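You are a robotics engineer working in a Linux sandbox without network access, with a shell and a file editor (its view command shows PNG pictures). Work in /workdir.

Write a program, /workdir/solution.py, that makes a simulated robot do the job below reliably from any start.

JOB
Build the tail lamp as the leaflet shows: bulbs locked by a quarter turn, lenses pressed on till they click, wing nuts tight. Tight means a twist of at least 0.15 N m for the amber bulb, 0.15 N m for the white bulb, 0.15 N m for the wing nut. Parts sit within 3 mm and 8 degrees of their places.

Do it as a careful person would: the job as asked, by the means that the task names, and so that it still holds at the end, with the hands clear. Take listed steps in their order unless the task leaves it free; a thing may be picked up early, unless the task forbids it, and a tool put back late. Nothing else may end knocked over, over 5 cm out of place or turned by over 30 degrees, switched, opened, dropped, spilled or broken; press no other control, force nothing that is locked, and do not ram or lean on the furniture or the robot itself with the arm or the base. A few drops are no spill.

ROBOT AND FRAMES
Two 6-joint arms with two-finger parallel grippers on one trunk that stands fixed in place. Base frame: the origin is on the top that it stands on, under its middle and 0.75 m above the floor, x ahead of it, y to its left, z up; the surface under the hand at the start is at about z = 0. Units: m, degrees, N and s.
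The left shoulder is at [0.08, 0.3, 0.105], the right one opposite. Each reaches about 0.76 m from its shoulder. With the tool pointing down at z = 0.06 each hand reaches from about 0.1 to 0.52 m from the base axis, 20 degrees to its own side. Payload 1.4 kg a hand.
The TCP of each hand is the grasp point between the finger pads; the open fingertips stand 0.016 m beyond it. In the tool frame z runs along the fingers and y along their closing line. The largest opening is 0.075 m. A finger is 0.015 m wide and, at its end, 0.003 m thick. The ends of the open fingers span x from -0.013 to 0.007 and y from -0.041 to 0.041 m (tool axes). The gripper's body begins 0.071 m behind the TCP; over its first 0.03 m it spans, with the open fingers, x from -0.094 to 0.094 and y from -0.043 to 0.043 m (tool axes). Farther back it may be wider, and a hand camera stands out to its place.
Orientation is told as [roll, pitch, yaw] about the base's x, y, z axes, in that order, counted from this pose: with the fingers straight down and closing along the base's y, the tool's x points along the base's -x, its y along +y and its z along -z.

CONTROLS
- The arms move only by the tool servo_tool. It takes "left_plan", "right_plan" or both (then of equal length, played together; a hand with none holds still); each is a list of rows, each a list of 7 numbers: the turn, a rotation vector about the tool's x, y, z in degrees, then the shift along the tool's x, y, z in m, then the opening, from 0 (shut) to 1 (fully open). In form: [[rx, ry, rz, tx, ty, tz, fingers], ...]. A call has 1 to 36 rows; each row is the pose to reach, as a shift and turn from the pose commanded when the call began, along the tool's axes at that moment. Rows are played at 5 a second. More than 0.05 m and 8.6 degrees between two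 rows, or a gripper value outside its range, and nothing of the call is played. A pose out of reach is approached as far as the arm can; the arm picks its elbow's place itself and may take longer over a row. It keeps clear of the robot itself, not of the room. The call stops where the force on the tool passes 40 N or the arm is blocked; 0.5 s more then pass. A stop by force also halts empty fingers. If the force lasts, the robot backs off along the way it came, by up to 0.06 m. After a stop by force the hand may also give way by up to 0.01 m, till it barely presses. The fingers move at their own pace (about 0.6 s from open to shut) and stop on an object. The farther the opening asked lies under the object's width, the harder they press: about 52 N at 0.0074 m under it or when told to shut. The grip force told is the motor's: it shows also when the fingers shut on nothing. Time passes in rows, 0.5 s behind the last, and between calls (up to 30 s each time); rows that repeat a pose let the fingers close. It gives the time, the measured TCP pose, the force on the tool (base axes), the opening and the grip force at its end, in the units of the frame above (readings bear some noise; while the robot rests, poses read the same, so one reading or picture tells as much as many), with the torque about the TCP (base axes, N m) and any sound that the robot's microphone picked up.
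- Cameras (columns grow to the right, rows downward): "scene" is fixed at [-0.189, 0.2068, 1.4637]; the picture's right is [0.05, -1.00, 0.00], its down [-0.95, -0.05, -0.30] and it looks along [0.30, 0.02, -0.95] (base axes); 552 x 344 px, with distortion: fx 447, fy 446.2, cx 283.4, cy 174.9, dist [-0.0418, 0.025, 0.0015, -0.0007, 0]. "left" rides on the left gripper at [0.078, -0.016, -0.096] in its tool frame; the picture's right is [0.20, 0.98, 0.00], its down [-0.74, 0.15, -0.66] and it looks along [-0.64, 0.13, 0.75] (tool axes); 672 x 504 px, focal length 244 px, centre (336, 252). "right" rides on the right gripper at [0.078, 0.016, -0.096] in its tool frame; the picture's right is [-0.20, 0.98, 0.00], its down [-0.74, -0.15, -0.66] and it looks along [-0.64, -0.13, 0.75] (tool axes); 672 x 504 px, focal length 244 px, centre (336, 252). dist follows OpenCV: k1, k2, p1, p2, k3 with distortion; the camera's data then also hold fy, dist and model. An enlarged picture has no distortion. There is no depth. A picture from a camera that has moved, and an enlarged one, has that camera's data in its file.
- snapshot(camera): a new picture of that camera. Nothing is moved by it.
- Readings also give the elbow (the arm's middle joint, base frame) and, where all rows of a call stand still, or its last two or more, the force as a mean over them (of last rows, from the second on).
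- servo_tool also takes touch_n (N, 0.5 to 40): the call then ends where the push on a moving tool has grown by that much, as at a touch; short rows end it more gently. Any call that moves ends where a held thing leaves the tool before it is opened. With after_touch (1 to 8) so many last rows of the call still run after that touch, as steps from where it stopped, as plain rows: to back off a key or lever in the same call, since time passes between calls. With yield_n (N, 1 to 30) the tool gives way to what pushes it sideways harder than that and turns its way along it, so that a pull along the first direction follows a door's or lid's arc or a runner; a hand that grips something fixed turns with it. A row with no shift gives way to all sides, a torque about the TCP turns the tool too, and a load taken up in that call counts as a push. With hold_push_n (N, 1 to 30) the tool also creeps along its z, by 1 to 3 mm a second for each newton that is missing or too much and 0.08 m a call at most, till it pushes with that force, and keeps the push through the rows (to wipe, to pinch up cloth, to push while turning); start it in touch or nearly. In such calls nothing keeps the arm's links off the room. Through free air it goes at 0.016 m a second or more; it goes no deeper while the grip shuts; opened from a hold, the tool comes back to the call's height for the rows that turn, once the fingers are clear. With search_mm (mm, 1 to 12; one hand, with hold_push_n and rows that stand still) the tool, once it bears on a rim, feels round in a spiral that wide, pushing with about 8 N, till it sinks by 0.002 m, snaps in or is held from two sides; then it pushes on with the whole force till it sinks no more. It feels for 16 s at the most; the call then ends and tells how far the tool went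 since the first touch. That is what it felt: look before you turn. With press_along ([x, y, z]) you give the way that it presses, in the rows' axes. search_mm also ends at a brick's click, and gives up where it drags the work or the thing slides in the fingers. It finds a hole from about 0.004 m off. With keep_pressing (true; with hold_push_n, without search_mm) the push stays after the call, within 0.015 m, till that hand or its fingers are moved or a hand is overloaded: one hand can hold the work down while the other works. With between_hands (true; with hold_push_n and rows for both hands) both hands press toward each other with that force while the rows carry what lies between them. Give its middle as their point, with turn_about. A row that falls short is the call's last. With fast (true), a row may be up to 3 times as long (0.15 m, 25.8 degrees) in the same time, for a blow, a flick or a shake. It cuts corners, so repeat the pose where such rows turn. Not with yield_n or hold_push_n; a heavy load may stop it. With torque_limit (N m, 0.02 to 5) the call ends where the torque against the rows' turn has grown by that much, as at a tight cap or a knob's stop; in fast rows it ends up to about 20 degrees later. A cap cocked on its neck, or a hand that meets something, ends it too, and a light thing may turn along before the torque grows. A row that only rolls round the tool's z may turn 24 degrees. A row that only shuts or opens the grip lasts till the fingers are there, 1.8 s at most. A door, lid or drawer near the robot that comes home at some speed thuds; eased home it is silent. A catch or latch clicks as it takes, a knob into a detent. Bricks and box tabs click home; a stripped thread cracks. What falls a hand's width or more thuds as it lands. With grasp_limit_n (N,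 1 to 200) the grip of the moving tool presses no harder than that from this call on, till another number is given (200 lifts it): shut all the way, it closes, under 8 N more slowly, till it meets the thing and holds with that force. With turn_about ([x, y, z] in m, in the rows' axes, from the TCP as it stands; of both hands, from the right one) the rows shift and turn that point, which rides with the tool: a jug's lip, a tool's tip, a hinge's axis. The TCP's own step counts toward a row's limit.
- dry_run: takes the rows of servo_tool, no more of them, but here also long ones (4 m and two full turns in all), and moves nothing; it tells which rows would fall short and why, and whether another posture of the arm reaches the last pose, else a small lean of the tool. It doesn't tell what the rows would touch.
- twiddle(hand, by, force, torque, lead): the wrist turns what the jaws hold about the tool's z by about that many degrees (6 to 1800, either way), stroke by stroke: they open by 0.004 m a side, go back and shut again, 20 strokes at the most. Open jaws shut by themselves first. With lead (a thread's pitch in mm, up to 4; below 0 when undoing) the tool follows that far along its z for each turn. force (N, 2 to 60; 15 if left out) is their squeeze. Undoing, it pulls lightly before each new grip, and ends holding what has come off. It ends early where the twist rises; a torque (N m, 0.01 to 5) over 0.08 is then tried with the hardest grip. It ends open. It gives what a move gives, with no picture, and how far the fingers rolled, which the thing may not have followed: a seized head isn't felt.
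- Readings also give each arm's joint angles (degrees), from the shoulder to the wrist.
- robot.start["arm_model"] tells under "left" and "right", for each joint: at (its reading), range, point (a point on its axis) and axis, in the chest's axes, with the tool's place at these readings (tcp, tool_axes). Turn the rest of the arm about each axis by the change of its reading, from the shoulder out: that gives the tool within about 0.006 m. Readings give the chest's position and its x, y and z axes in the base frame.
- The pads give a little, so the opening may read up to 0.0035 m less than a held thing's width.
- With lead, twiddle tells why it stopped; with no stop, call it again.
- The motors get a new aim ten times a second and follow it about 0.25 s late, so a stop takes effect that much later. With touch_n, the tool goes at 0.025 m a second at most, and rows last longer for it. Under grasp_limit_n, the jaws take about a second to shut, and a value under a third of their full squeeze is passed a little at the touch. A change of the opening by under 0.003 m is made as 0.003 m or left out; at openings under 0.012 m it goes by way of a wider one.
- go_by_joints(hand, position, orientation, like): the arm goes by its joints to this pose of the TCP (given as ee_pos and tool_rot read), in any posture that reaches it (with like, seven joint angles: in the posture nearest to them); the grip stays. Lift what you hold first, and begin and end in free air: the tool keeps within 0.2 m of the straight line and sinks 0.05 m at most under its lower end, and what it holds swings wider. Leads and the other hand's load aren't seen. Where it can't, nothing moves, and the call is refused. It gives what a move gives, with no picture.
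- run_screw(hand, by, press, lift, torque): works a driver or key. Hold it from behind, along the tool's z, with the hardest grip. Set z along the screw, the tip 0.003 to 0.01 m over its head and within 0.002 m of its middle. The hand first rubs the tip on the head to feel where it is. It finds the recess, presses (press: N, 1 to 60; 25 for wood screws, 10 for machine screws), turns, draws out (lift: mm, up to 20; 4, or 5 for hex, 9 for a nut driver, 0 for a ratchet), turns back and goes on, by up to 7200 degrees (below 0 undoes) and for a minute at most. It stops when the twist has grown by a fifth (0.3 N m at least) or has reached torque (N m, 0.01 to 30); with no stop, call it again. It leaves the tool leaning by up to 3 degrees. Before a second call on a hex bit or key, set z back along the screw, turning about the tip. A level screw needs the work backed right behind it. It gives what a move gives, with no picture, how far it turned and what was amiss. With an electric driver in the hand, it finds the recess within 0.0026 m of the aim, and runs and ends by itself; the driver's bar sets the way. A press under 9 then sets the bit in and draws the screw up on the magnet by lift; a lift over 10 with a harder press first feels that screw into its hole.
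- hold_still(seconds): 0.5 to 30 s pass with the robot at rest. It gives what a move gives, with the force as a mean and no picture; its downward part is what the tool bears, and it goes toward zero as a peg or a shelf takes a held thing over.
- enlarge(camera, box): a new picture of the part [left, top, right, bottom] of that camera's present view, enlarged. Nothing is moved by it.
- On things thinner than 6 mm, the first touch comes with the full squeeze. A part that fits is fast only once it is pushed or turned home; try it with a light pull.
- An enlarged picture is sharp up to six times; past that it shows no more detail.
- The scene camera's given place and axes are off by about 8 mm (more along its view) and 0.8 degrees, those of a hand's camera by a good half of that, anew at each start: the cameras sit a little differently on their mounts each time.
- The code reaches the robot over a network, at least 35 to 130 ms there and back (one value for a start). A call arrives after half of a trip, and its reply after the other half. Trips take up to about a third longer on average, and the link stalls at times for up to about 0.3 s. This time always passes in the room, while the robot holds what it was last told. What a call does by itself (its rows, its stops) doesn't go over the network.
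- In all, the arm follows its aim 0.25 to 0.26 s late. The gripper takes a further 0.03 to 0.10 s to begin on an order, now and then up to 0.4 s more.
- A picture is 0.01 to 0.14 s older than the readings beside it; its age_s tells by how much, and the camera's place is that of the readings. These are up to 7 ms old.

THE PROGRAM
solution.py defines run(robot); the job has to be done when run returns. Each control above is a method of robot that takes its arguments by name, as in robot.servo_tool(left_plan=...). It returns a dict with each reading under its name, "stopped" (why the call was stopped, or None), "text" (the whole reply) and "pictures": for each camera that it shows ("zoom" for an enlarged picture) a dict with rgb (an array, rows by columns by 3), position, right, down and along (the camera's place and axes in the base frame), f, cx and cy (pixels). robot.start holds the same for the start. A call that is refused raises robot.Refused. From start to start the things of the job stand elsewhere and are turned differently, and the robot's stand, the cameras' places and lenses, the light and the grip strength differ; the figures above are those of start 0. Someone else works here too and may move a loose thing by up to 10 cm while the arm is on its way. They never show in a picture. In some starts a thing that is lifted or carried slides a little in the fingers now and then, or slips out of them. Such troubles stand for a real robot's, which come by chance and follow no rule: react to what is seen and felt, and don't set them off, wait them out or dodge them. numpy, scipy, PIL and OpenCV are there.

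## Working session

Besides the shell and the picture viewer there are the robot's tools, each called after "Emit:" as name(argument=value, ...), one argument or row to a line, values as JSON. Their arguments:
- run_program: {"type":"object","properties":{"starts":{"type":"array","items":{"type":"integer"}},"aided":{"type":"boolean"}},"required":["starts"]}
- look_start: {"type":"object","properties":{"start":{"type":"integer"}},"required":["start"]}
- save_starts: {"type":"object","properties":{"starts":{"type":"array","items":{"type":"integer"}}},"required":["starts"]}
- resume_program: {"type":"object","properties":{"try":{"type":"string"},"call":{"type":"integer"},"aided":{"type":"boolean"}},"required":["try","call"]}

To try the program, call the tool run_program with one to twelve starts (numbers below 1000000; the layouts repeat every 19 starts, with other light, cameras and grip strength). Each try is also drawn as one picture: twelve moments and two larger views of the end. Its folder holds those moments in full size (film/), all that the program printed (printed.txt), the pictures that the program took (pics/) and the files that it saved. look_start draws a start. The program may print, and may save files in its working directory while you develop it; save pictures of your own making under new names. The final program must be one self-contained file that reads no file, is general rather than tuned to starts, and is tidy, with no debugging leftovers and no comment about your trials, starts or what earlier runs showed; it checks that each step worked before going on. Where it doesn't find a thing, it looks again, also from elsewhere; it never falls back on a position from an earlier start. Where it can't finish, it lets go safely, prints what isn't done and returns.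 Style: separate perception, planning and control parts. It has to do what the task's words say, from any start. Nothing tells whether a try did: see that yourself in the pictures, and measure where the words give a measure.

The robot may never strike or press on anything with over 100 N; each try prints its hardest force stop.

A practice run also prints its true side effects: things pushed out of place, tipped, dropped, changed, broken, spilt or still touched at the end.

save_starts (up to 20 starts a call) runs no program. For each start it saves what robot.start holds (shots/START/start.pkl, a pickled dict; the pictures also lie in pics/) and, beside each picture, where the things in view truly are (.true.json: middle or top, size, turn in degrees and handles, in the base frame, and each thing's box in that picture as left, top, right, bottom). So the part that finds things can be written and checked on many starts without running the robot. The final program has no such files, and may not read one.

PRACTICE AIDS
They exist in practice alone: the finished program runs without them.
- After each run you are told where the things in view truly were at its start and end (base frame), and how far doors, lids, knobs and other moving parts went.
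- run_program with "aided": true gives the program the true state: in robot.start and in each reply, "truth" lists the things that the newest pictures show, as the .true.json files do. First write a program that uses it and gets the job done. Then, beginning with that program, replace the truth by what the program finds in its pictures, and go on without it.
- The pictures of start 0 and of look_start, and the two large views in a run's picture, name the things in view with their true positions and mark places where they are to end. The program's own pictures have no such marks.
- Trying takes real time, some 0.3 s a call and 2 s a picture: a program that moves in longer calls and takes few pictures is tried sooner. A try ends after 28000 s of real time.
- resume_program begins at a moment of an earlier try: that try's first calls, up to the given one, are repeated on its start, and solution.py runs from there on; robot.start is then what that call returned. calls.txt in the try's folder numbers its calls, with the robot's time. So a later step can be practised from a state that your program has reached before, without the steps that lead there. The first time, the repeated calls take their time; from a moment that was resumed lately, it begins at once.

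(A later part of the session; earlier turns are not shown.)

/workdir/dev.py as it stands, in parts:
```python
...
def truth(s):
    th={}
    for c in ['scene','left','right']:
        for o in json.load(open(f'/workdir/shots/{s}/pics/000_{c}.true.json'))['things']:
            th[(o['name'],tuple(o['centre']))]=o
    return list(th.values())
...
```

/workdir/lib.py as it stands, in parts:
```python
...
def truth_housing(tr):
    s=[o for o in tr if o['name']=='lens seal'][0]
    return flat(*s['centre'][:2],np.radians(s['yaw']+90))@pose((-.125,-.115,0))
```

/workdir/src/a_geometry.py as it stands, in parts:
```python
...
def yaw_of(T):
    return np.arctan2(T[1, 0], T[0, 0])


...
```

```bash
cd /workdir && cat src/m_arm.py src/n_hands.py
```

```text
# ======================================================================================
# Control: one soft arm
# ======================================================================================

class Interrupted(Trouble):
    """The robot ended a move early."""


class Arm:
    """Moves an arm in true joint angles.

    The robot is only told shifts, so the aim of the motors is kept here. A joint rests short of its aim by
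    its friction; that slack is learnt and added to every move. A force is made by aiming beyond the contact.
    """

    STIFFNESS = np.array([80.0, 80.0, 80.0, 17.0, 17.0, 17.0])
    FRICTION = np.array([0.7, 1.0, 0.95, 0.9, 0.85, 1.1]) * DEG

    def __init__(self, robot, side, calibration):
        self.robot, self.side, self.calibration = robot, side, calibration
        self.friction = {way: self.FRICTION.copy() for way in (-1, 1)}
        self.opening = FULL_OPENING
        self.correction = np.eye(4)
        self.load = None
        self.read(robot.start)
        self.aim, self.aim_known = self.reading.copy(), False

    # ---- state

    def read(self, reply):
        """Takes the readings; the tool's pose is finer than the joint angles and refines them."""
        angles = np.delete(reply[self.side + "_joint angles"], 2)
        q = (angles - JOINT_ZERO) * JOINT_SIGN[self.side] * DEG
        tool = pose(np.subtract(reply[self.side + "_ee_pos"], self.calibration.feet[self.side]),
                    Rotation.from_euler("xyz", reply[self.side + "_tool_rot"], degrees=True).as_matrix() @ TOOL_DOWN)
        scale = np.array([1, 1, 1, 10, 10, 10])
        J, error = jacobian(q) * scale[:, None], difference(tool, chain(q)[0]) * scale
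        self.reading = q + np.linalg.solve(J.T @ J + np.eye(6), J.T @ error)
        self.width = reply[self.side + "_width"]
        self.force = np.array(reply[self.side + "_ft_force"])
        self.torque = np.array(reply[self.side + "_torque"])
        self.said = reply.get("text", "")

    @property
    def foot(self):
        return self.correction @ self.calibration.foot(self.side)

    @property
    def joints(self):
        return self.calibration.true_joints(self.side, self.reading, self.aim)

    @property
    def tool(self):
        return self.foot @ chain(self.joints)[0]

    @property
    def slack(self):
        return self.aim - self.motor_angles(self.joints)

    def motor_angles(self, q):
        return q - self.calibration.joint_error(self.side, q)

    def joints_for(self, tools):
        return solve_chain(inv(self.foot) @ tools)

    def jacobian(self, point=None):
        return np.kron(np.eye(2), self.foot[:3, :3]) @ jacobian(self.joints, point)

    # ---- aims

    def take_aim(self):
        """Sets the motors' aim to a known one, where the arm stands."""
        if self.aim_known:
            return
        aim = np.clip(self.reading, JOINT_LOW + DEG, JOINT_HIGH - DEG)
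        tool = chain(aim)[0]
        try:
            self.read(self.robot.go_by_joints(
                hand=self.side, position=(tool[:3, 3] + self.calibration.feet[self.side]).tolist(),
                orientation=Rotation.from_matrix(tool[:3, :3] @ TOOL_DOWN).as_euler("xyz", degrees=True).tolist()))
            self.aim, self.aim_known = aim, True
        except self.robot.Refused:
            pass

    def rows_through(self, aims, pace, turn):
        """The aims of the rows that lead through these aims, easing in and out."""
        corners = np.clip(np.vstack([self.aim, aims]), JOINT_LOW + 0.3 * DEG, JOINT_HIGH - 0.3 * DEG)
        fine = np.vstack([corners[:1]] + [np.linspace(a, b, 9)[1:] for a, b in zip(corners, corners[1:])])
        T = chain(fine)[0]
        turned = norm(rotvec(T[1:, :3, :3] @ T[:-1, :3, :3].transpose(0, 2, 1)))
        moved = np.maximum(norm(np.diff(T[:, :3, 3], axis=0)), 0.2 * np.abs(np.diff(fine, axis=0)).max(1))
        run = np.r_[0, np.cumsum(np.maximum(moved / pace, turned / turn) + 1e-9)]
        count = int(np.ceil(run[-1])) + (run[-1] > 2)
        steps = np.ones(count)
        steps[[0, -1]] = 0.5
        at = np.cumsum(steps) / steps.sum() * run[-1]
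        return np.stack([np.interp(at, run, column) for column in fine.T], 1)

    def play(self, rows, **options):
        """Plays one row for each aim."""
        for first in range(0, len(rows), 20):
            part = rows[first:first + 20]
            steps = inv(chain(self.aim)[0]) @ chain(part)[0]
            plan = np.c_[rotvec(steps) / DEG, steps[:, :3, 3], np.full(len(part), self.opening / FULL_OPENING)]
            reply = self.robot.servo_tool(**{self.side + "_plan": plan.tolist()}, **options)
            self.read(reply)
            self.aim = np.array(part[-1])
            if reply["stopped"]:
                self.aim, self.aim_known = self.reading.copy(), False
                raise Interrupted(reply["stopped"])

    def steer(self, aims, pace=0.03, turn=7 * DEG, rest=1):
        rows = self.rows_through(np.atleast_2d(aims), pace, turn)
        self.play(np.vstack([rows] + [rows[-1]] * rest))

    def grip(self, opening, force=200):
        self.opening = float(np.clip(opening, 0, FULL_OPENING))
        self.play([self.aim] * 3, grasp_limit_n=force)

    def relax(self):
        """Takes all push off the joints."""
        self.steer(self.motor_angles(self.joints), pace=0.012)

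    # ---- moves

    def friction_toward(self, way):
        return np.where(way > 0, self.friction[1], -self.friction[-1])

    def learn_friction(self, way, moved):
        slack = self.slack
        for sign in (-1, 1):
            usable = (way == sign) & (moved * sign > 0.1 * DEG) & (np.abs(slack * sign - self.FRICTION) < 0.8 * DEG)
            self.friction[sign][usable] += 0.6 * (slack * sign - self.friction[sign])[usable]

    def follow(self, path, pace=0.03, turn=7 * DEG, rest=1, learn=True):
        """Moves through the joint angles of a path, leading each joint by its friction."""
        start = anchor = last = self.joints
        slack, way, aims = self.slack, np.zeros(6), []
        for q in path:
            going = np.abs(q - anchor) > 0.15 * DEG
            turning = going & (np.sign(q - anchor) != way)
            way, anchor = np.where(going, np.sign(q - anchor), way), np.where(going, q, anchor)
            if turning.any():
                start = np.where(turning, last, start)
                slack = np.where(turning, self.friction_toward(way), slack)
                aims.append(self.motor_angles(last) + np.where(turning, 0.8, 1) * slack)
            aims.append(self.motor_angles(q) + slack)
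            last = q
        self.steer(aims, pace, turn, rest)
        if learn:
            self.learn_friction(way, self.joints - start)

    def line_to(self, goal, step=0.006):
        """Joint angles along the straight way of the tool to a pose."""
        start = self.tool
        change = difference(goal, start)
        count = int(max(norm(change[3:]) / step, norm(change[:3]) / (4 * DEG))) + 1
        path = self.joints_for(np.array([nudged(start, change * k / count) for k in range(1, count + 1)]))
        if np.isnan(path).any() or np.abs(np.diff(np.vstack([self.joints, path]), axis=0)).max() > 25 * DEG:
            raise Trouble("the way is out of reach")
        return path

    def glide(self, goal, pace=0.012, **options):
        self.follow(self.line_to(goal), pace, **options)

    def nudge(self, change):
        """Turns joints by small angles; those that are not to turn are left alone."""
        before, slack, way = self.joints, self.slack, np.sign(change)
        lead = way * np.maximum(way * self.friction_toward(way) - 0.1 * DEG, way * slack)
        self.steer(np.where(way != 0, self.motor_angles(before + change) + lead, self.aim), rest=2)
        self.learn_friction(way, self.joints - before)

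    def settle(self, goal, point=(0, 0, 0), tolerance=0.5 * MM, height=1.5 * MM, heading=1.0 * DEG, tries=6):
        """Brings a point that rides with the tool to where it lies when the tool is at the goal.

        The heavy joints cannot make small steps, so the wrist makes up for what they leave over.
        """
        scale = np.array([1 / (2.5 * DEG), 1 / (2.5 * DEG), 1 / heading, 1 / tolerance, 1 / tolerance, 1 / height])
        for attempt in range(tries + 1):
            error = difference(goal @ pose(point), self.tool @ pose(point)) * scale
            if max(norm(error[3:5]), np.abs(error).max()) < 1 or attempt == tries:
                return max(norm(error[3:5]), np.abs(error).max()) < 1
            J = self.jacobian(point) * scale[:, None]
            least = np.array([0.3, 0.25, 0.3, 0.06, 0.08, 0.25]) * DEG
            for joints in ([3, 4, 5], [1, 3, 4, 5], [0, 1, 2, 3, 4, 5]):
                change = np.zeros(6)
                change[joints] = np.linalg.lstsq(J[:, joints], error, rcond=None)[0]
                if np.abs(error - J @ change).max() < 0.7:
                    break
            if np.abs(change).max() > 12 * DEG:
                raise Trouble("the arm is far from where it should be")
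            self.nudge(np.where(np.abs(change) > least / 2, change, 0))


# ======================================================================================
# Control: going, taking and putting down
# ======================================================================================

class Hands:
    """The basic skills. One arm works at a time while the other is parked."""

    def __init__(self, arms, planner, eyes):
        self.arms, self.planner, self.eyes = arms, planner, eyes
        self.working = set()

    def travel(self, arm, goal):
        other = self.planner.other(arm)
        if other.side in self.working:
            self.park(other)
        self.working.add(arm.side)
        self.move(arm, goal)

    def move(self, arm, goal):
        arm.take_aim()
        arm.correction = np.eye(4)
        path = self.planner.space(arm).path(arm.joints, goal)
        if path is None:
            raise Trouble("no free way was found")
        arm.follow(path, rest=2)

    def park(self, arm):
        self.move(arm, self.planner.parking(arm))
        self.working.discard(arm.side)

    def travel_to(self, arm, tool):
        arm.correction = np.eye(4)
        goal = arm.joints_for(tool)
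        if not joint_room(goal) > 0:
            raise Trouble("the place is out of reach")
        self.travel(arm, goal)

    def look_at(self, arm, point, like=None):
        """Brings the camera over a point; tells whether it could."""
        arm.correction = np.eye(4)
        outlooks = self.planner.outlooks(arm, point, like=like)
        if len(outlooks):
            self.travel(arm, outlooks[0])
        return len(outlooks) > 0

    def rise(self, arm, height, pace=0.012):
        arm.glide(shifted(arm.tool, EZ * height), pace)

    def close_on(self, arm, part, grasp):
        arm.grip(0, part.kind.squeeze)
        if not grasp.width - 4.5 * MM < arm.width < grasp.width + 2.5 * MM:
            arm.grip(grasp.opening)
            self.rise(arm, Planner.HOVER)
            raise Trouble(f"the fingers did not close well on the {part.kind.name}")

    def take(self, arm, part, grasp, source):
        """Grips a part that has been measured, and lifts it."""
        twin = inv(part.pose) @ source
        arm.opening = grasp.opening
        self.travel_to(arm, shifted(source @ grasp.tool, EZ * Planner.HOVER))
        arm.glide(shifted(source @ grasp.tool, EZ * 0.018), rest=2)
        fit = self.eyes.measure(arm, part, 1.5 * MM, 1.5 * DEG, 0.8 * MM)
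        if fit.score < Eyes.GOOD:
            self.rise(arm, 0.02)
            raise Trouble(f"the {part.kind.name} is not where it was")
        goal = part.pose @ twin @ grasp.tool
        arm.glide(goal, 0.006)
        arm.settle(goal, tolerance=1.2 * MM, height=1.0 * MM, heading=1.5 * DEG, tries=3)
        self.close_on(arm, part, grasp)
        held = inv(arm.tool) @ part.pose @ twin
        meant = inv(grasp.tool)
        held[:3, :3] = rot(EY * rotvec(held[:3, :3] @ meant[:3, :3].T)[1]) @ meant[:3, :3]
        held[1, 3] = meant[1, 3]
        arm.load = Load(part, grasp, held, arm.width)
        self.rise(arm, Planner.HOVER)

    def let_go(self, arm, opening):
        load = arm.load
        load.part.pose = arm.tool @ load.pose
        arm.grip(opening)
        arm.load = None

    def sink(self, arm, depth, point):
        """Lowers the tool by the shoulder alone, which does not sway it. Gives how far it went."""
        before = apply(arm.tool, point)[2]
        arm.follow([arm.joints + np.eye(6)[1] * depth / -arm.jacobian(point)[5, 1]], 0.003, rest=2, learn=False)
        return before - apply(arm.tool, point)[2]

    def push(self, arm, force, point, seconds=1.0):
        """Builds up a downward push at a point that rides with the tool."""
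        load = arm.jacobian(point)[5] * -force / Arm.STIFFNESS
        aim = arm.motor_angles(arm.joints) + load
        aim[1] += arm.friction[1][1]
        arm.steer(aim, 0.012, rest=int(seconds * 5))

    def put_down(self, arm, target):
        """Sets the load on the table."""
        load = arm.load
        self.travel_to(arm, shifted(target @ inv(load.pose), EZ * Planner.HOVER))
        self.eyes.measure_load(arm, self.eyes.view(arm, apply(arm.tool @ load.pose, load.part.kind.middle),
                                                   max(0.045, 1.2 * load.part.kind.reach)))
        arm.glide(shifted(target @ inv(load.pose), EZ * 0.003), 0.008)
        self.sink(arm, 0.005, load.pose[:3, 3])
        arm.relax()
        self.let_go(arm, load.grasp.opening)
        settled = load.part.kind.settled(load.part.pose)
        load.part.pose = settled if tilt_of(target) < 30 * DEG else pose((*settled[:2, 3], target[2, 3]), target[:3, :3])
        self.rise(arm, Planner.HOVER)
```

```bash
cd /workdir && cat exp/truthmap.py exp/x0.py exp/x1.py lib.py t4.py build.py; ls runs
```

```text
KINDS={'lens seal':SEAL,'reflector':REFLECTOR,'wire guard':GUARD,'wing nut':NUT,**{k.name:k for k in(AMBER_BULB,WHITE_BULB,AMBER_LENS,RED_LENS,WHITE_LENS)}}
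def things_from_truth(tr,H):
    out=[]
    for o in tr:
        T=inv(H)@flat(*o['centre'][:2],o['yaw']*DEG);k=KINDS.get(o['name'])
        if k is None: out.append(Thing(T,blocks=[block(o['size'][0]/2,o['size'][1]/2,0,o['foot_top_z'][1])]));continue
        if k in(SEAL,GUARD): T=T@flat(0,0,np.pi/2)
        T=T@k.rests[0] if o['tilt']>45 else T@pose(EZ*max(0,o['foot_top_z'][0]))
        out.append(Thing(T,k))
    out.append(Thing(flat(.125,.115),blocks=[block(.03,.07,0,.004)]+[block(.034,.004,0,.012,y=y) for y in(-.054,.054)],solids=[Solid(slab(.03,.07,0,.004),'wood')]))
    out.append(Thing(flat(0,.295),blocks=[block(.078,.018,0,.016)],solids=[Solid(slab(.078,.018,0,.0155),'wood')]))
    out.append(Thing(flat(.174,0),blocks=[Block(pose(R0*.14+R1*.05,rot(EY*.47)),(.05,.29,.15)) for R0,R1 in[(rot(EY*.47)[:,2],rot(EY*.47)[:,0])]]))
    return out
import pickle,time
np.set_printoptions(precision=2,suppress=True,linewidth=170)
K6=np.array([57.3]*3+[1e3]*3)
FEET={'left':np.array((.06,.3,0)),'right':np.array((.06,-.3,0))}
class X:
    def __init__(s,robot):
        s.robot=robot;s.C=Calibration(FEET);s.arms={h:Arm(robot,h,s.C) for h in SIDES};s.log=[];s.out=open('out.txt','w')
        s.tr=robot.start['truth'];se=[o for o in s.tr if o['name']=='lens seal'][0]
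        s.H=flat(*se['centre'][:2],np.radians(se['yaw']+90))@pose((-.125,-.115,0));s.C.start_from(inv(s.H))
    def p(s,*a): print(*a,file=s.out,flush=True)
    def things(s,name): return [inv(s.H)@flat(*o['centre'][:2],o['yaw']*DEG) for o in s.tr if o['name'].endswith(name)]
    def blocks(s,arm):
        B=list(HOUSING_BLOCKS)+[b.placed(s.C.base) for b in ROBOT_BLOCKS]+[b.placed(s.C.foot(h)) for h in SIDES for b in FOOT_BLOCKS]
        B+=arm_blocks(s.arms['left' if arm.side=='right' else 'right'])+[block(.1,.3,0,.27,.275,0)]
        for o in s.tr: B.append(block(max(o['size'])/2,max(o['size'][1],.03)/2,0,o['foot_top_z'][1]).placed(inv(s.H)@flat(*o['centre'][:2],o['yaw']*DEG)))
        return B
    def space(s,arm): return Space(arm,s.blocks(arm),max(arm.width,arm.opening))
    def travel(s,arm,q):
        arm.take_aim();arm.correction=np.eye(4);t=time.process_time();path=s.space(arm).path(arm.joints,q)
        if path is None: s.p('no path');return False
        t=time.process_time()-t;arm.follow(path,rest=2)
        s.p('travel',arm.side,len(path),round(t,2),'err',difference(arm.foot@chain(q)[0],arm.tool)*K6,'slack',arm.slack/DEG);return True
    def shoot(s,arm,around=None,size=.1,tag=''):
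        cam=s.C.camera(arm.side,arm.reading,arm.aim)[0]
        if around is None: p=s.robot.snapshot(camera=arm.side)['pictures'][arm.side]
        else:
            l=apply(inv(arm.correction@cam),around);c=l[:2]/l[2]*244+(336,252);w=np.clip(size/l[2]*244,112,672)/2;c=np.clip(c,(w,.75*w),(672-w,504-.75*w))
            p=s.robot.enlarge(camera=arm.side,box=[int(v) for v in(c[0]-w,c[1]-.75*w,c[0]+w,c[1]+.75*w)])['pictures']['zoom']
        v=View(p,arm.correction@cam,[(inv(s.C.mount(arm.side))@T,so) for T,so in gripper_scene(arm.width)])
        s.log.append(dict(pic=dict(p),side=arm.side,reading=arm.reading.copy(),aim=arm.aim.copy(),width=arm.width,tag=tag,around=around));return v
    def locate(s,arm,v,tag=''):
        h=arm.side;n=sum(k[0]==h for k in s.C.sightings);cam=v.pose
        f=fit_outline([v],np.eye(4),HOUSING,[],s.C.doubt(h,arm.reading,arm.aim)*1.5,(40,20,10,5,4) if n<4 else (12,5,4),cam[:3,3])
        s.p('  locate',f.count,round(f.score,2),f.step*K6)
        if f.score>.5 and f.count>80: v.pose=inv(f.pose)@cam;s.C.add_sighting(h,arm.reading,arm.aim,v.pose,f.information)
    def looks(s,arm,point,dist,n,leans=(0,.3,-.25)):
        Ts=np.array([pose(np.array(point)-d*R[:,2],R) for y in np.arange(0,360,15)*DEG for l in leans for d in dist for R in[tool_axes(y,l)]])
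        q=arm.joints_for(Ts);S=s.space(arm);q=q[S.room(q)>5*DEG]
        if not len(q): return []
        q=q[S.gaps(q)>.02]
        if not len(q): return []
        pick=[int(np.argmin(norm(q-arm.joints)))]
        while len(pick)<min(n,len(q)): pick.append(int(np.argmax(norm((q[:,None]-q[pick])*(1,1,1,1,1,.5)).min(1))))
        return sorted(q[pick],key=lambda q:q[5]*np.sign(-arm.joints[5]+1e-9))
    def park(s,arm): s.travel(arm,perch((.5 if arm.side=='left' else -.5),.2,.17))
    def save(s): pickle.dump(dict(log=s.log,C=s.C.__dict__,H=s.H,tr=s.tr),open('log.pkl','wb'))
def run(robot):
    x=X(robot)
    try:
        for a in x.arms.values(): x.park(a)
        for h,arm in x.arms.items():
            for q in x.looks(arm,(0,.06 if h=='left' else -.06,.03),(.11,.14,.2),7,(0,.35,.7)):
                if x.travel(arm,q): x.locate(arm,x.shoot(arm,tag='housing'));x.shoot(arm,(0,.06 if h=='left' else -.06,.03),.2,'housing')
            x.shoot(arm,apply(arm.tool,(0,0,0)),.11,'fingers')
            todo=[('seal',x.things('lens seal')[0],.22,.01),('holder',flat(0,.295),.22,.01),('guard',x.things('guard')[0],.36,.03)]+[(n,T,.08,.01) for n in('bulb','nut','reflector') for T in x.things(n)]+[('lens',T,.14,.03) for T in x.things(' lens')]
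            for n,T,size,z in todo:
                p=T[:3,3]+EZ*z;d={k:norm(p-x.C.foot(k)[:3,3]) for k in SIDES}
                if min(d,key=d.get)!=h: continue
                for q in x.looks(arm,p,(.1,.14) if n=='guard' else (.07,.1),{'guard':6,'seal':4,'nut':4}.get(n,3),(0,.4,.7,-.3)):
                    if x.travel(arm,q):
                        x.locate(arm,x.shoot(arm,tag='wide'));x.shoot(arm,p,size,n)
                        if n=='guard':
                            for e in(-1,1): x.shoot(arm,apply(T,(e*.115,0,.02)),.13,n)
            q=x.looks(arm,(-.05,.1 if h=='left' else -.1,.03),(.1,),1,(0,))[0];x.travel(arm,q);T=arm.tool;rng=np.random.default_rng(0)
            for k in range(6):
                G=shifted(T,rng.uniform(-.01,.01,3));arm.glide(G);x.p('glide',difference(G,arm.tool)*K6)
                for i in range(6):
                    if arm.settle(G,(0,0,.03),tries=1): x.p('   ok',i,difference(G@pose((0,0,.03)),arm.tool@pose((0,0,.03)))*K6);break
                    x.p('   ..',difference(G@pose((0,0,.03)),arm.tool@pose((0,0,.03)))*K6)
            x.park(arm)
    finally: x.save()
import glob,pickle,json,time,sys
for _f in sorted(glob.glob('/workdir/src/*.py')): exec(compile(open(_f).read(),_f,'exec'))
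from dev import start,truth,loadpic
from PIL import Image
np.set_printoptions(precision=2,suppress=True,linewidth=170)
K6=np.array([57.3]*3+[1e3]*3)
def draw(view,T,solids,scene=(),sc=1.5,reach=4,im=None):
    if im is None: im=cv2.resize(view.rgb.astype(np.uint8),None,fx=sc,fy=sc,interpolation=cv2.INTER_CUBIC)
    o=Outline(view,T,solids,scene,4)
    if len(o.points):
        d,w=o.edges(reach)
        for p,e,t in zip(o.pixels,d,w):
            q=(p+.5)*sc-.5
            cv2.circle(im,(int(q[0]*4),int(q[1]*4)),4,(0,0,255) if t>.3 and abs(e)<1.5 else (255,0,0),-1,shift=2)
    return im
def grid(ims,cols,out='/workdir/tmp/a.png',sc=1):
    h=max(i.shape[0] for i in ims);w=max(i.shape[1] for i in ims);rows=-(-len(ims)//cols);M=np.zeros((h*rows,w*cols,3),np.uint8)
    for k,i in enumerate(ims): M[k//cols*h:k//cols*h+i.shape[0],k%cols*w:k%cols*w+i.shape[1]]=i
    if sc!=1: M=cv2.resize(M,None,fx=sc,fy=sc,interpolation=cv2.INTER_AREA)
    Image.fromarray(M).save(out)
def truth_housing(tr):
    s=[o for o in tr if o['name']=='lens seal'][0]
    return flat(*s['centre'][:2],np.radians(s['yaw']+90))@pose((-.125,-.115,0))
from lib import *
exec(open('exp/truthmap.py').read())
class FR:
    def __init__(s,st): s.start=st
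FEET={'left':np.array((.06,.3,0)),'right':np.array((.06,-.3,0))}
def setup(s):
    st=start(s);tr=truth(s);H=truth_housing(tr);C=Calibration(FEET);C.start_from(inv(H));B=Bench();B.things+=things_from_truth(tr,H)
    arms={h:Arm(FR(st),h,C) for h in SIDES};return B,Planner(B,C,arms),H
SEQ=[(SEAL,flat(0,0,0,.037))]+[(REFLECTOR,flat(0,y,0,.033)) for y in SOCKETS]+[(k,flat(0,y,0,.032)) for k,y in zip((AMBER_BULB,WHITE_BULB,WHITE_BULB),SOCKETS)]+[(k,flat(0,y,0,.035)) for k,y in zip((AMBER_LENS,RED_LENS,WHITE_LENS),SOCKETS)]+[(GUARD,flat(0,0,0,.035))]+[(NUT,flat(0,y,np.pi/2,.042)) for y in STUDS]
if __name__=='__main__':
  for s in map(int,sys.argv[1:]):
    B,P,H=setup(s);out=[];t=time.time()
    if s==2: g=B.loose(GUARD)[0];g.pose=P.route(g,None).target
    for kind,goal in SEQ:
        if not B.loose(kind): out.append('?'+kind.name);continue
        part=min(B.loose(kind),key=lambda p:norm(p.pose[:3,3]-goal[:3,3]));d=kind.name.split()[-1][:3]+':'
        try:
            for k in range(4):
                h=P.route(part,goal);d+=f"{h.arm.side[0].upper()}{np.degrees(np.arcsin(-(h.source@h.grasp.tool)[2,0])):.0f}/{np.degrees(np.arcsin(-(h.target@h.grasp.tool)[2,0])):.0f}".replace('-0','0').replace('0/0','') ;part.pose=kind.settled(h.target)
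                if h.final: break
        except Trouble as e: d+='!!'+str(e)[:8]
        part.pose=goal if kind is not SEAL else flat(0,0,0,.032);part.fitted=True;out.append(d)
    print(s,round(time.time()-t),' '.join(out))
import glob,sys
src=''.join(open(f).read() for f in sorted(glob.glob('/workdir/src/*.py')))
def build(*extra):
    return src+''.join('\n\n'+open('/workdir/'+e).read() for e in extra)
if __name__=='__main__':
    open('/workdir/solution.py','w').write(build(*sys.argv[1:]));compile(build(*sys.argv[1:]),'solution.py','exec')
002_start0
003_start0
004_start1
004_start17
004_start4
005_start12
006_start12
007_start1
008_start17
008_start4
```

View /workdir/start0/pics/000_scene.png

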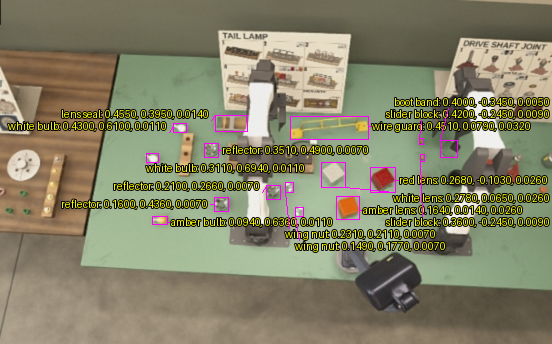

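```bash
cd /workdir && cat dev.py t3.py mont.py; ls runs/008_start4 runs/008_start4/film; python3 - <<'E'
from lib import *
for s in (4,17):
    tr=truth(s);H=truth_housing(tr)
    print(s,np.round(H[:3,3],3),np.degrees(yaw_of(H)))
    for o in tr: print('  ',o['name'],np.round(o['centre'],3),o['yaw'],o['tilt'],o['size'],o['foot_top_z'])
E
```

```text
import json,pickle,numpy as np,cv2,glob,os
from scipy.spatial.transform import Rotation as Rot
from scipy.optimize import least_squares
from PIL import Image
def proj(p,X):
    R=np.array([p['right'],p['down'],p['along']]);c=(X-np.array(p['position']))@R.T
    x=c[...,0]/c[...,2];y=c[...,1]/c[...,2]
    if 'dist' in p:
        k1,k2,p1,p2,k3=p['dist'];r2=x*x+y*y;k=1+k1*r2+k2*r2*r2
        x,y=x*k+2*p1*x*y+p2*(r2+2*x*x),y*k+p1*(r2+2*y*y)+2*p2*x*y
    return np.stack([p['f']*x+p['cx'],p.get('fy',p['f'])*y+p['cy']],-1)
def start(s): return pickle.load(open(f'/workdir/shots/{s}/start.pkl','rb'))
def truth(s):
    th={}
    for c in ['scene','left','right']:
        for o in json.load(open(f'/workdir/shots/{s}/pics/000_{c}.true.json'))['things']:
            th[(o['name'],tuple(o['centre']))]=o
    return list(th.values())
def loadpic(f):
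    p=json.load(open(f.replace('.png','.json')));p['rgb']=np.array(Image.open(f).convert('RGB'));return p
from lib import *
def loadrun(r):
    D=pickle.load(open(f'runs/{r}/log.pkl','rb'));C=Calibration({});C.__dict__.update(D['C']);D['C']=C
    for d in D['log']:
        d['view']=View(d['pic'],C.camera(d['side'],d['reading'],d['aim'])[0],[(inv(C.mount(d['side']))@T,s) for T,s in gripper_scene(d['width'])])
    return D
if __name__=='__main__':
    D=pickle.load(open(f'runs/{sys.argv[1]}/log.pkl','rb'));ims=[d['pic']['rgb'] for d in D['log'] if d['tag'] in sys.argv[2].split(',')]
    print(len(ims));grid(ims[:int(sys.argv[3])],int(sys.argv[4]),sc=float(sys.argv[5]))
import sys
from PIL import Image, ImageDraw
def mont(files,out,cols=2,scale=1.0,rot=0,label=True):
    ims=[Image.open(f).convert('RGB') for f in files]
    if rot: ims=[i.rotate(rot,expand=True) for i in ims]
    ims=[i.resize((int(i.width*scale),int(i.height*scale)),Image.LANCZOS) for i in ims]
    w=max(i.width for i in ims);h=max(i.height for i in ims)
    rows=(len(ims)+cols-1)//cols
    M=Image.new('RGB',(w*cols,h*rows))
    d=ImageDraw.Draw(M)
    for k,i in enumerate(ims):
        M.paste(i,((k%cols)*w,(k//cols)*h))
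        if label: d.text(((k%cols)*w+3,(k//cols)*h+3),'/'.join(files[k].split('/')[-3:]).replace('/pics',''),fill=(255,255,0))
    M.save(out)
if __name__=='__main__':
    mont(sys.argv[4:],sys.argv[1],int(sys.argv[2]),float(sys.argv[3]))
runs/008_start4:
calls.txt
film
film.png
log.pkl
out.txt
pics
printed.txt
solution.py

runs/008_start4/film:
00_0s.png
01_20s.png
02_42s.png
03_64s.png
04_85s.png
05_105s.png
06_136s.png
07_161s.png
08_193s.png
09_230s.png
10_287s.png
11_320s.png
4 [0.33 0.08 0.  ] 0.0
   lens seal [0.46 0.2  0.01] -90.0 0 [0.18, 0.056, 0.003] [0.012, 0.015]
   reflector [0.38 0.28 0.01] 146.0 0 [0.046, 0.046, 0.014] [0.0, 0.014]
   reflector [0.11 0.02 0.01] 127.0 0 [0.046, 0.046, 0.014] [0.0, 0.014]
   reflector [0.17 0.1  0.01] 70.0 0 [0.046, 0.046, 0.014] [0.0, 0.014]
   wire guard [ 0.45 -0.06  0.03] -96.0 0 [0.276, 0.036, 0.064] [0.0, 0.064]
   amber bulb [0.19 0.23 0.01] 152.0 80 [0.026, 0.026, 0.046] [-0.009, 0.03]
   white bulb [0.33 0.38 0.03] -90.0 0 [0.026, 0.026, 0.046] [0.004, 0.05]
   white bulb [0.44 0.4  0.01] 93.0 80 [0.026, 0.026, 0.046] [-0.009, 0.03]
   amber lens [ 0.23 -0.16  0.03] 92.0 0 [0.056, 0.056, 0.052] [0.0, 0.052]
   red lens [ 0.44 -0.29  0.03] -5.0 0 [0.056, 0.056, 0.052] [0.0, 0.052]
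   white lens [ 0.34 -0.18  0.03] -115.0 0 [0.056, 0.056, 0.052] [0.0, 0.052]
   wing nut [ 0.23 -0.05  0.01] -28.0 90 [0.032, 0.013, 0.018] [0.0, 0.013]
   wing nut [ 0.15 -0.15  0.01] -46.0 90 [0.032, 0.013, 0.018] [0.0, 0.013]
   slider block [ 0.42 -0.45  0.01] -90.0 0 [0.008, 0.017, 0.017] [0.0, 0.017]
   slider block [ 0.36 -0.45  0.01] -90.0 0 [0.008, 0.017, 0.017] [0.0, 0.017]
   cross pin [ 0.28 -0.45  0.01] -90.0 9 [0.04, 0.01, 0.01] [0.009, 0.021]
17 [ 0.33 -0.02  0.  ] 0.0
   lens seal [0.46 0.1  0.01] -90.0 0 [0.18, 0.056, 0.003] [0.012, 0.015]
   reflector [ 0.13 -0.09  0.01] -162.0 0 [0.046, 0.046, 0.014] [0.0, 0.014]
   reflector [0.48 0.26 0.01] -113.0 0 [0.046, 0.046, 0.014] [0.0, 0.014]
   reflector [ 0.14 -0.01  0.01] 15.0 0 [0.046, 0.046, 0.014] [0.0, 0.014]
   wire guard [ 0.43 -0.2   0.03] -86.0 0 [0.276, 0.036, 0.064] [0.0, 0.064]
   amber bulb [0.24 0.37 0.01] 152.0 80 [0.026, 0.026, 0.046] [-0.009, 0.03]
   white bulb [0.32 0.37 0.01] 46.0 80 [0.026, 0.026, 0.046] [-0.009, 0.03]
   white bulb [0.4  0.23 0.01] -179.0 80 [0.026, 0.026, 0.046] [-0.009, 0.03]
   amber lens [ 0.3  -0.32  0.03] -134.0 0 [0.056, 0.056, 0.052] [0.0, 0.052]
   red lens [ 0.32 -0.47  0.03] -62.0 0 [0.056, 0.056, 0.052] [0.0, 0.052]
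   white lens [ 0.19 -0.18  0.03] -82.0 0 [0.056, 0.056, 0.052] [0.0, 0.052]
   wing nut [ 0.25 -0.05  0.01] -77.0 0 [0.032, 0.013, 0.018] [0.0, 0.018]
   wing nut [ 0.21 -0.05  0.01] 27.0 90 [0.032, 0.013, 0.018] [0.0, 0.013]
   slider block [ 0.42 -0.55  0.01] -90.0 0 [0.008, 0.017, 0.017] [0.0, 0.017]
   slider block [ 0.36 -0.55  0.01] -90.0 0 [0.008, 0.017, 0.017] [0.0, 0.017]
   cross pin [ 0.28 -0.55  0.01] -90.0 9 [0.04, 0.01, 0.01] [0.009, 0.021]
```

```bash
cd /workdir && python3 t3.py 008_start4 housing 6 3 0.8; cp tmp/a.png tmp/b.png; python3 t3.py 008_start4 bulb,nut,reflector,lens,seal 40 8 0.3
```

```text
28
39
```

View /workdir/tmp/b.png

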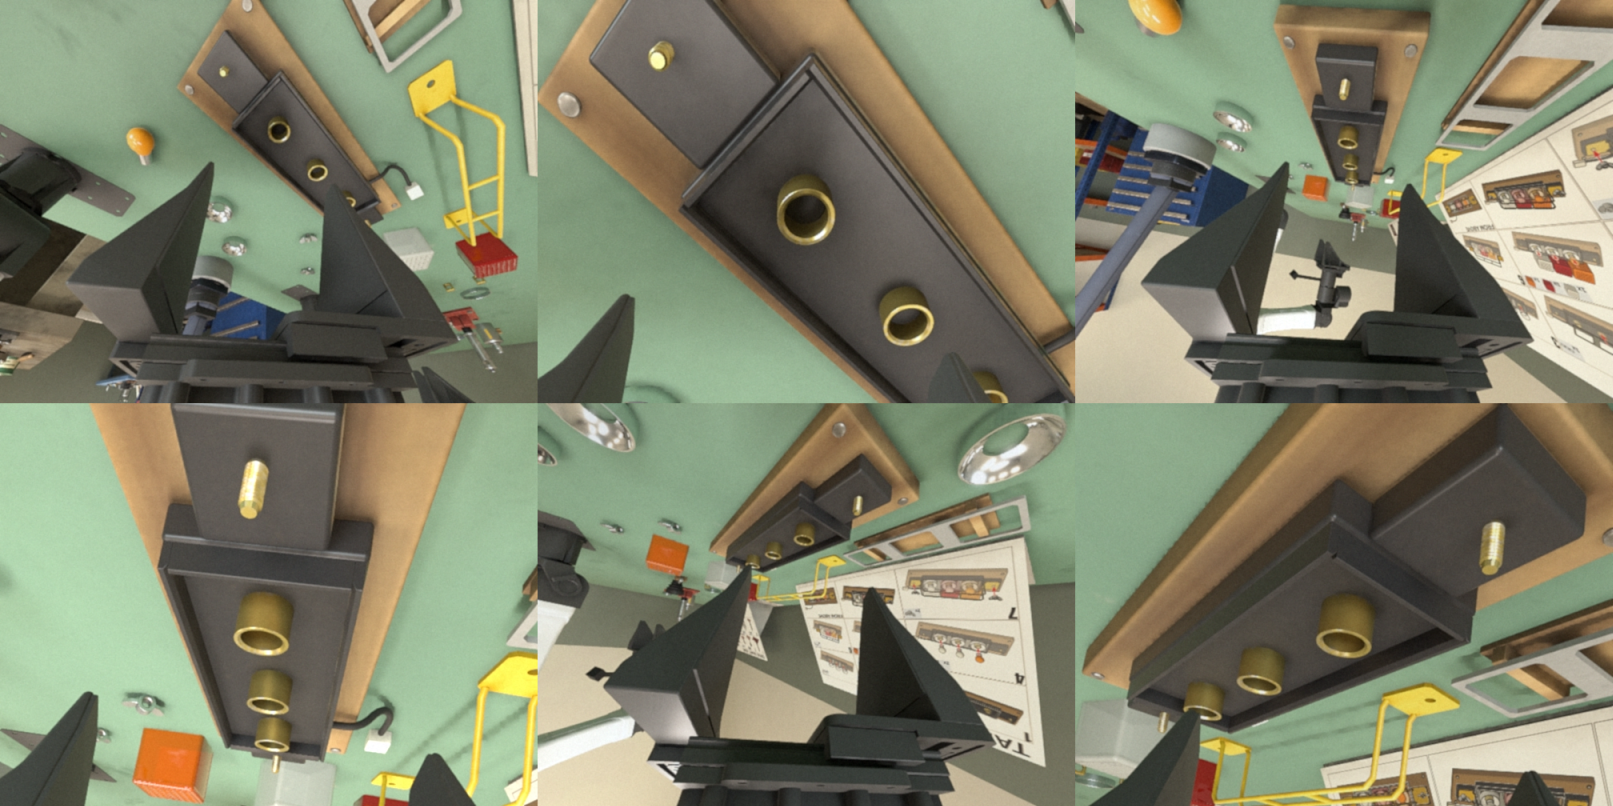

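View /workdir/tmp/a.png

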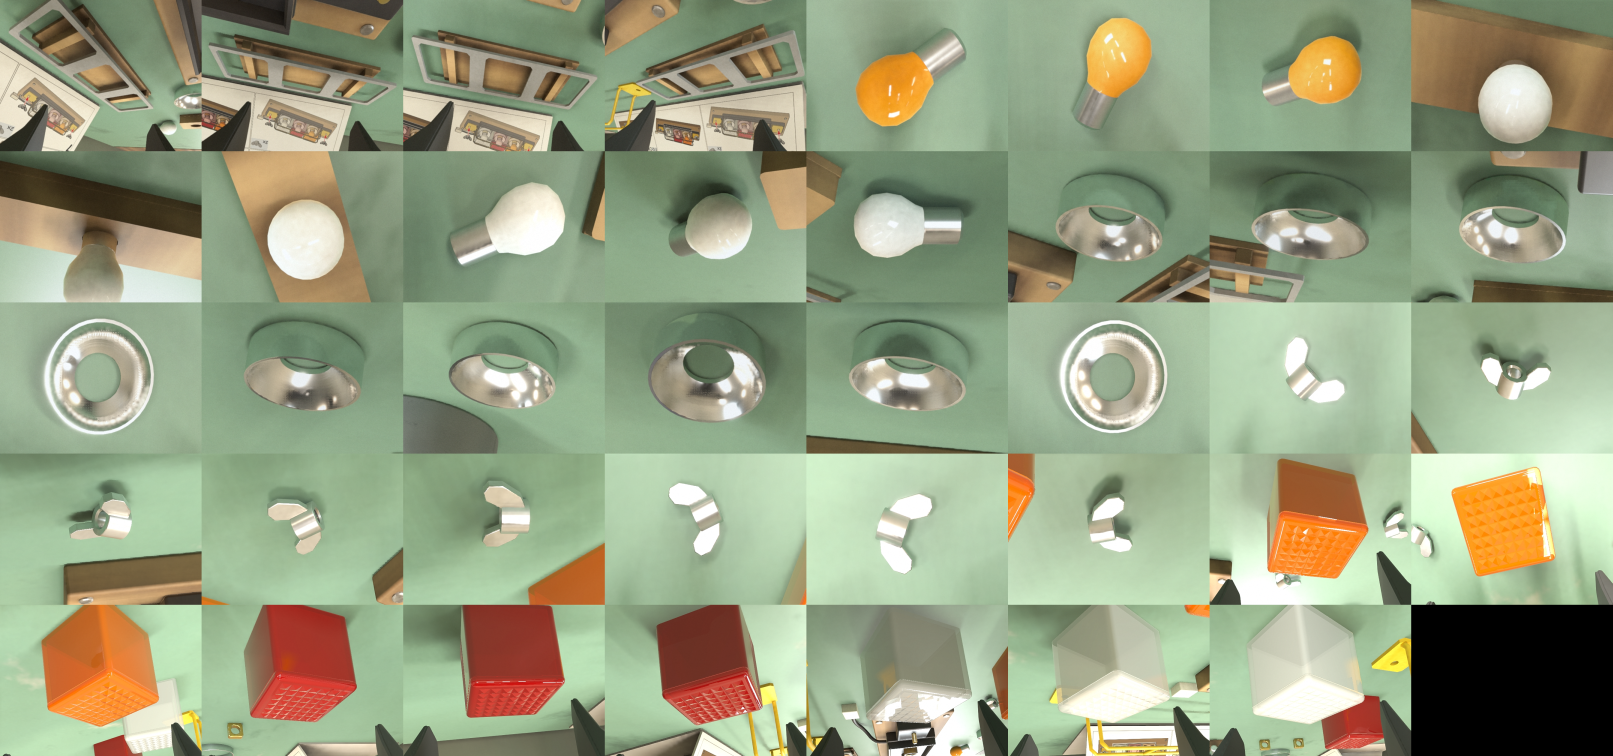

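```bash
cd /workdir && head -12 runs/008_start4/calls.txt | cut -c1-200; wc -l runs/008_start4/calls.txt; ls runs/008_start4/pics | head; cat runs/008_start4/printed.txt | head -5; head -30 runs/008_start4/out.txt
```

```text
1 0.8 s go_by_joints
2 3.5 s servo_tool
3 4.3 s go_by_joints
4 7.0 s servo_tool
5 11.6 s servo_tool
6 14.1 s servo_tool
7 14.2 s snapshot
8 14.3 s enlarge
9 17.2 s servo_tool
10 17.3 s snapshot
11 17.4 s enlarge
12 20.1 s servo_tool
277 runs/008_start4/calls.txt
000_left.json
000_left.png
000_right.json
000_right.png
000_scene.json
000_scene.png
009_left.json
009_left.png
010_zoom.json
010_zoom.png
travel left 1 0.0 err [-0.07 -0.37  0.17  2.67 -1.37 -2.26] slack [ 0.31 -0.98  1.41  0.13  0.61  0.54]
travel right 1 0.0 err [-0.18 -0.33 -0.53  2.08  0.95 -0.49] slack [-0.36 -1.06  1.05  0.47 -0.85 -0.24]
travel left 1 0.0 err [ 0.1  -0.59 -0.04  0.76 -0.79  0.58] slack [-0.97  0.86 -0.83 -1.29 -0.41  0.53]
  locate 418 0.81 [ 0.62 -1.25 -4.29 11.22 -7.81 13.76]
travel left 1 0.0 err [-0.83 -0.47  0.18  1.85  0.03  2.52] slack [ 0.9   0.89  0.88  0.62 -1.35 -0.61]
  locate 290 0.94 [-0.48 -1.17  0.46 -9.44  6.41 -7.14]
travel left 1 0.0 err [ 0.31  0.37  0.38 -0.02  1.11 -3.01] slack [-0.84 -0.75  1.38 -1.43  1.09 -1.03]
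  locate 337 0.89 [ 0.06  0.21 -0.03  0.23  1.95  0.13]
travel left 1 0.0 err [-0.45  0.06  0.09 -0.62  0.83  2.09] slack [-0.42  0.75 -1.24  0.94  0.42 -0.75]
  locate 290 0.92 [ 0.01 -0.42 -0.11  1.62 -0.94 -1.48]
travel left 1 0.0 err [0.29 0.07 0.06 1.66 0.38 0.08] slack [-0.32 -0.37  0.93 -1.32  0.64 -0.54]
  locate 436 0.9 [ 0.61  0.59  0.09 -0.23 -0.05  2.38]
travel left 1 0.0 err [ 0.15 -0.1   0.02  0.39  1.42  0.59] slack [ 0.9   0.75 -1.18  0.9  -0.86 -0.51]
  locate 387 0.81 [ 0.45  0.09  0.04 -0.99 -3.03  0.39]
travel left 1 0.0 err [ 0.23 -0.66 -0.19  1.47 -1.71  1.1 ] slack [-0.73  1.09  0.59  0.99  1.29 -0.85]
  locate 262 0.81 [ 0.2   0.35 -0.22 -0.71  1.31  0.55]
travel left 1 0.0 err [ 0.3   0.46 -0.18 -1.76  0.37 -1.  ] slack [ 0.73  1.03 -1.07 -0.98  1.    0.73]
  locate 125 0.7 [-0.77 -0.52  0.36 -0.23 -0.77  3.46]
travel left 1 0.01 err [ 0.12 -0.31  0.1  -0.42 -0.06  1.59] slack [ 0.58 -0.89  0.83 -1.05 -0.58  0.59]
  locate 218 0.8 [-0.02 -0.39  0.3  -2.53  1.71 -0.67]
travel left 1 0.0 err [ 0.13 -0.16  0.1   0.59 -0.31  0.83] slack [ 0.55  1.04 -1.31  1.01 -0.49  0.5 ]
  locate 54 0.85 [ 0.09  0.    0.06  0.16  1.34 -1.13]
travel left 1 0.0 err [-0.48 -0.23 -0.46 -0.58  0.28  2.47] slack [ 0.97 -1.07  0.69 -0.68 -1.43  1.07]
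  locate 296 0.71 [-0.22 -0.24 -0.06 -0.8   1.04 -1.41]
travel left 2 0.01 err [-0.23 -0.09 -0.02  2.31 -4.27  0.53] slack [-0.13  1.03  0.65 -1.07  1.   -0.14]
  locate 245 0.85 [-0.09 -0.02  0.07 -0.61  0.79 -0.09]
travel left 1 0.01 err [ 0.09 -0.13 -0.25  0.09  0.76 -0.2 ] slack [-0.54  0.8  -0.91  0.55  1.18 -0.37]
  locate 0 0.0 [0. 0. 0. 0. 0. 0.]
travel left 2 0.02 err [ 0.18 -0.07 -0.31 -0.62 -1.52  0.96] slack [ 0.57  0.47  0.78 -0.79 -0.99 -0.44]
  locate 167 0.96 [ 0.74  0.08 -0.06 -0.47 -0.99  0.99]
```

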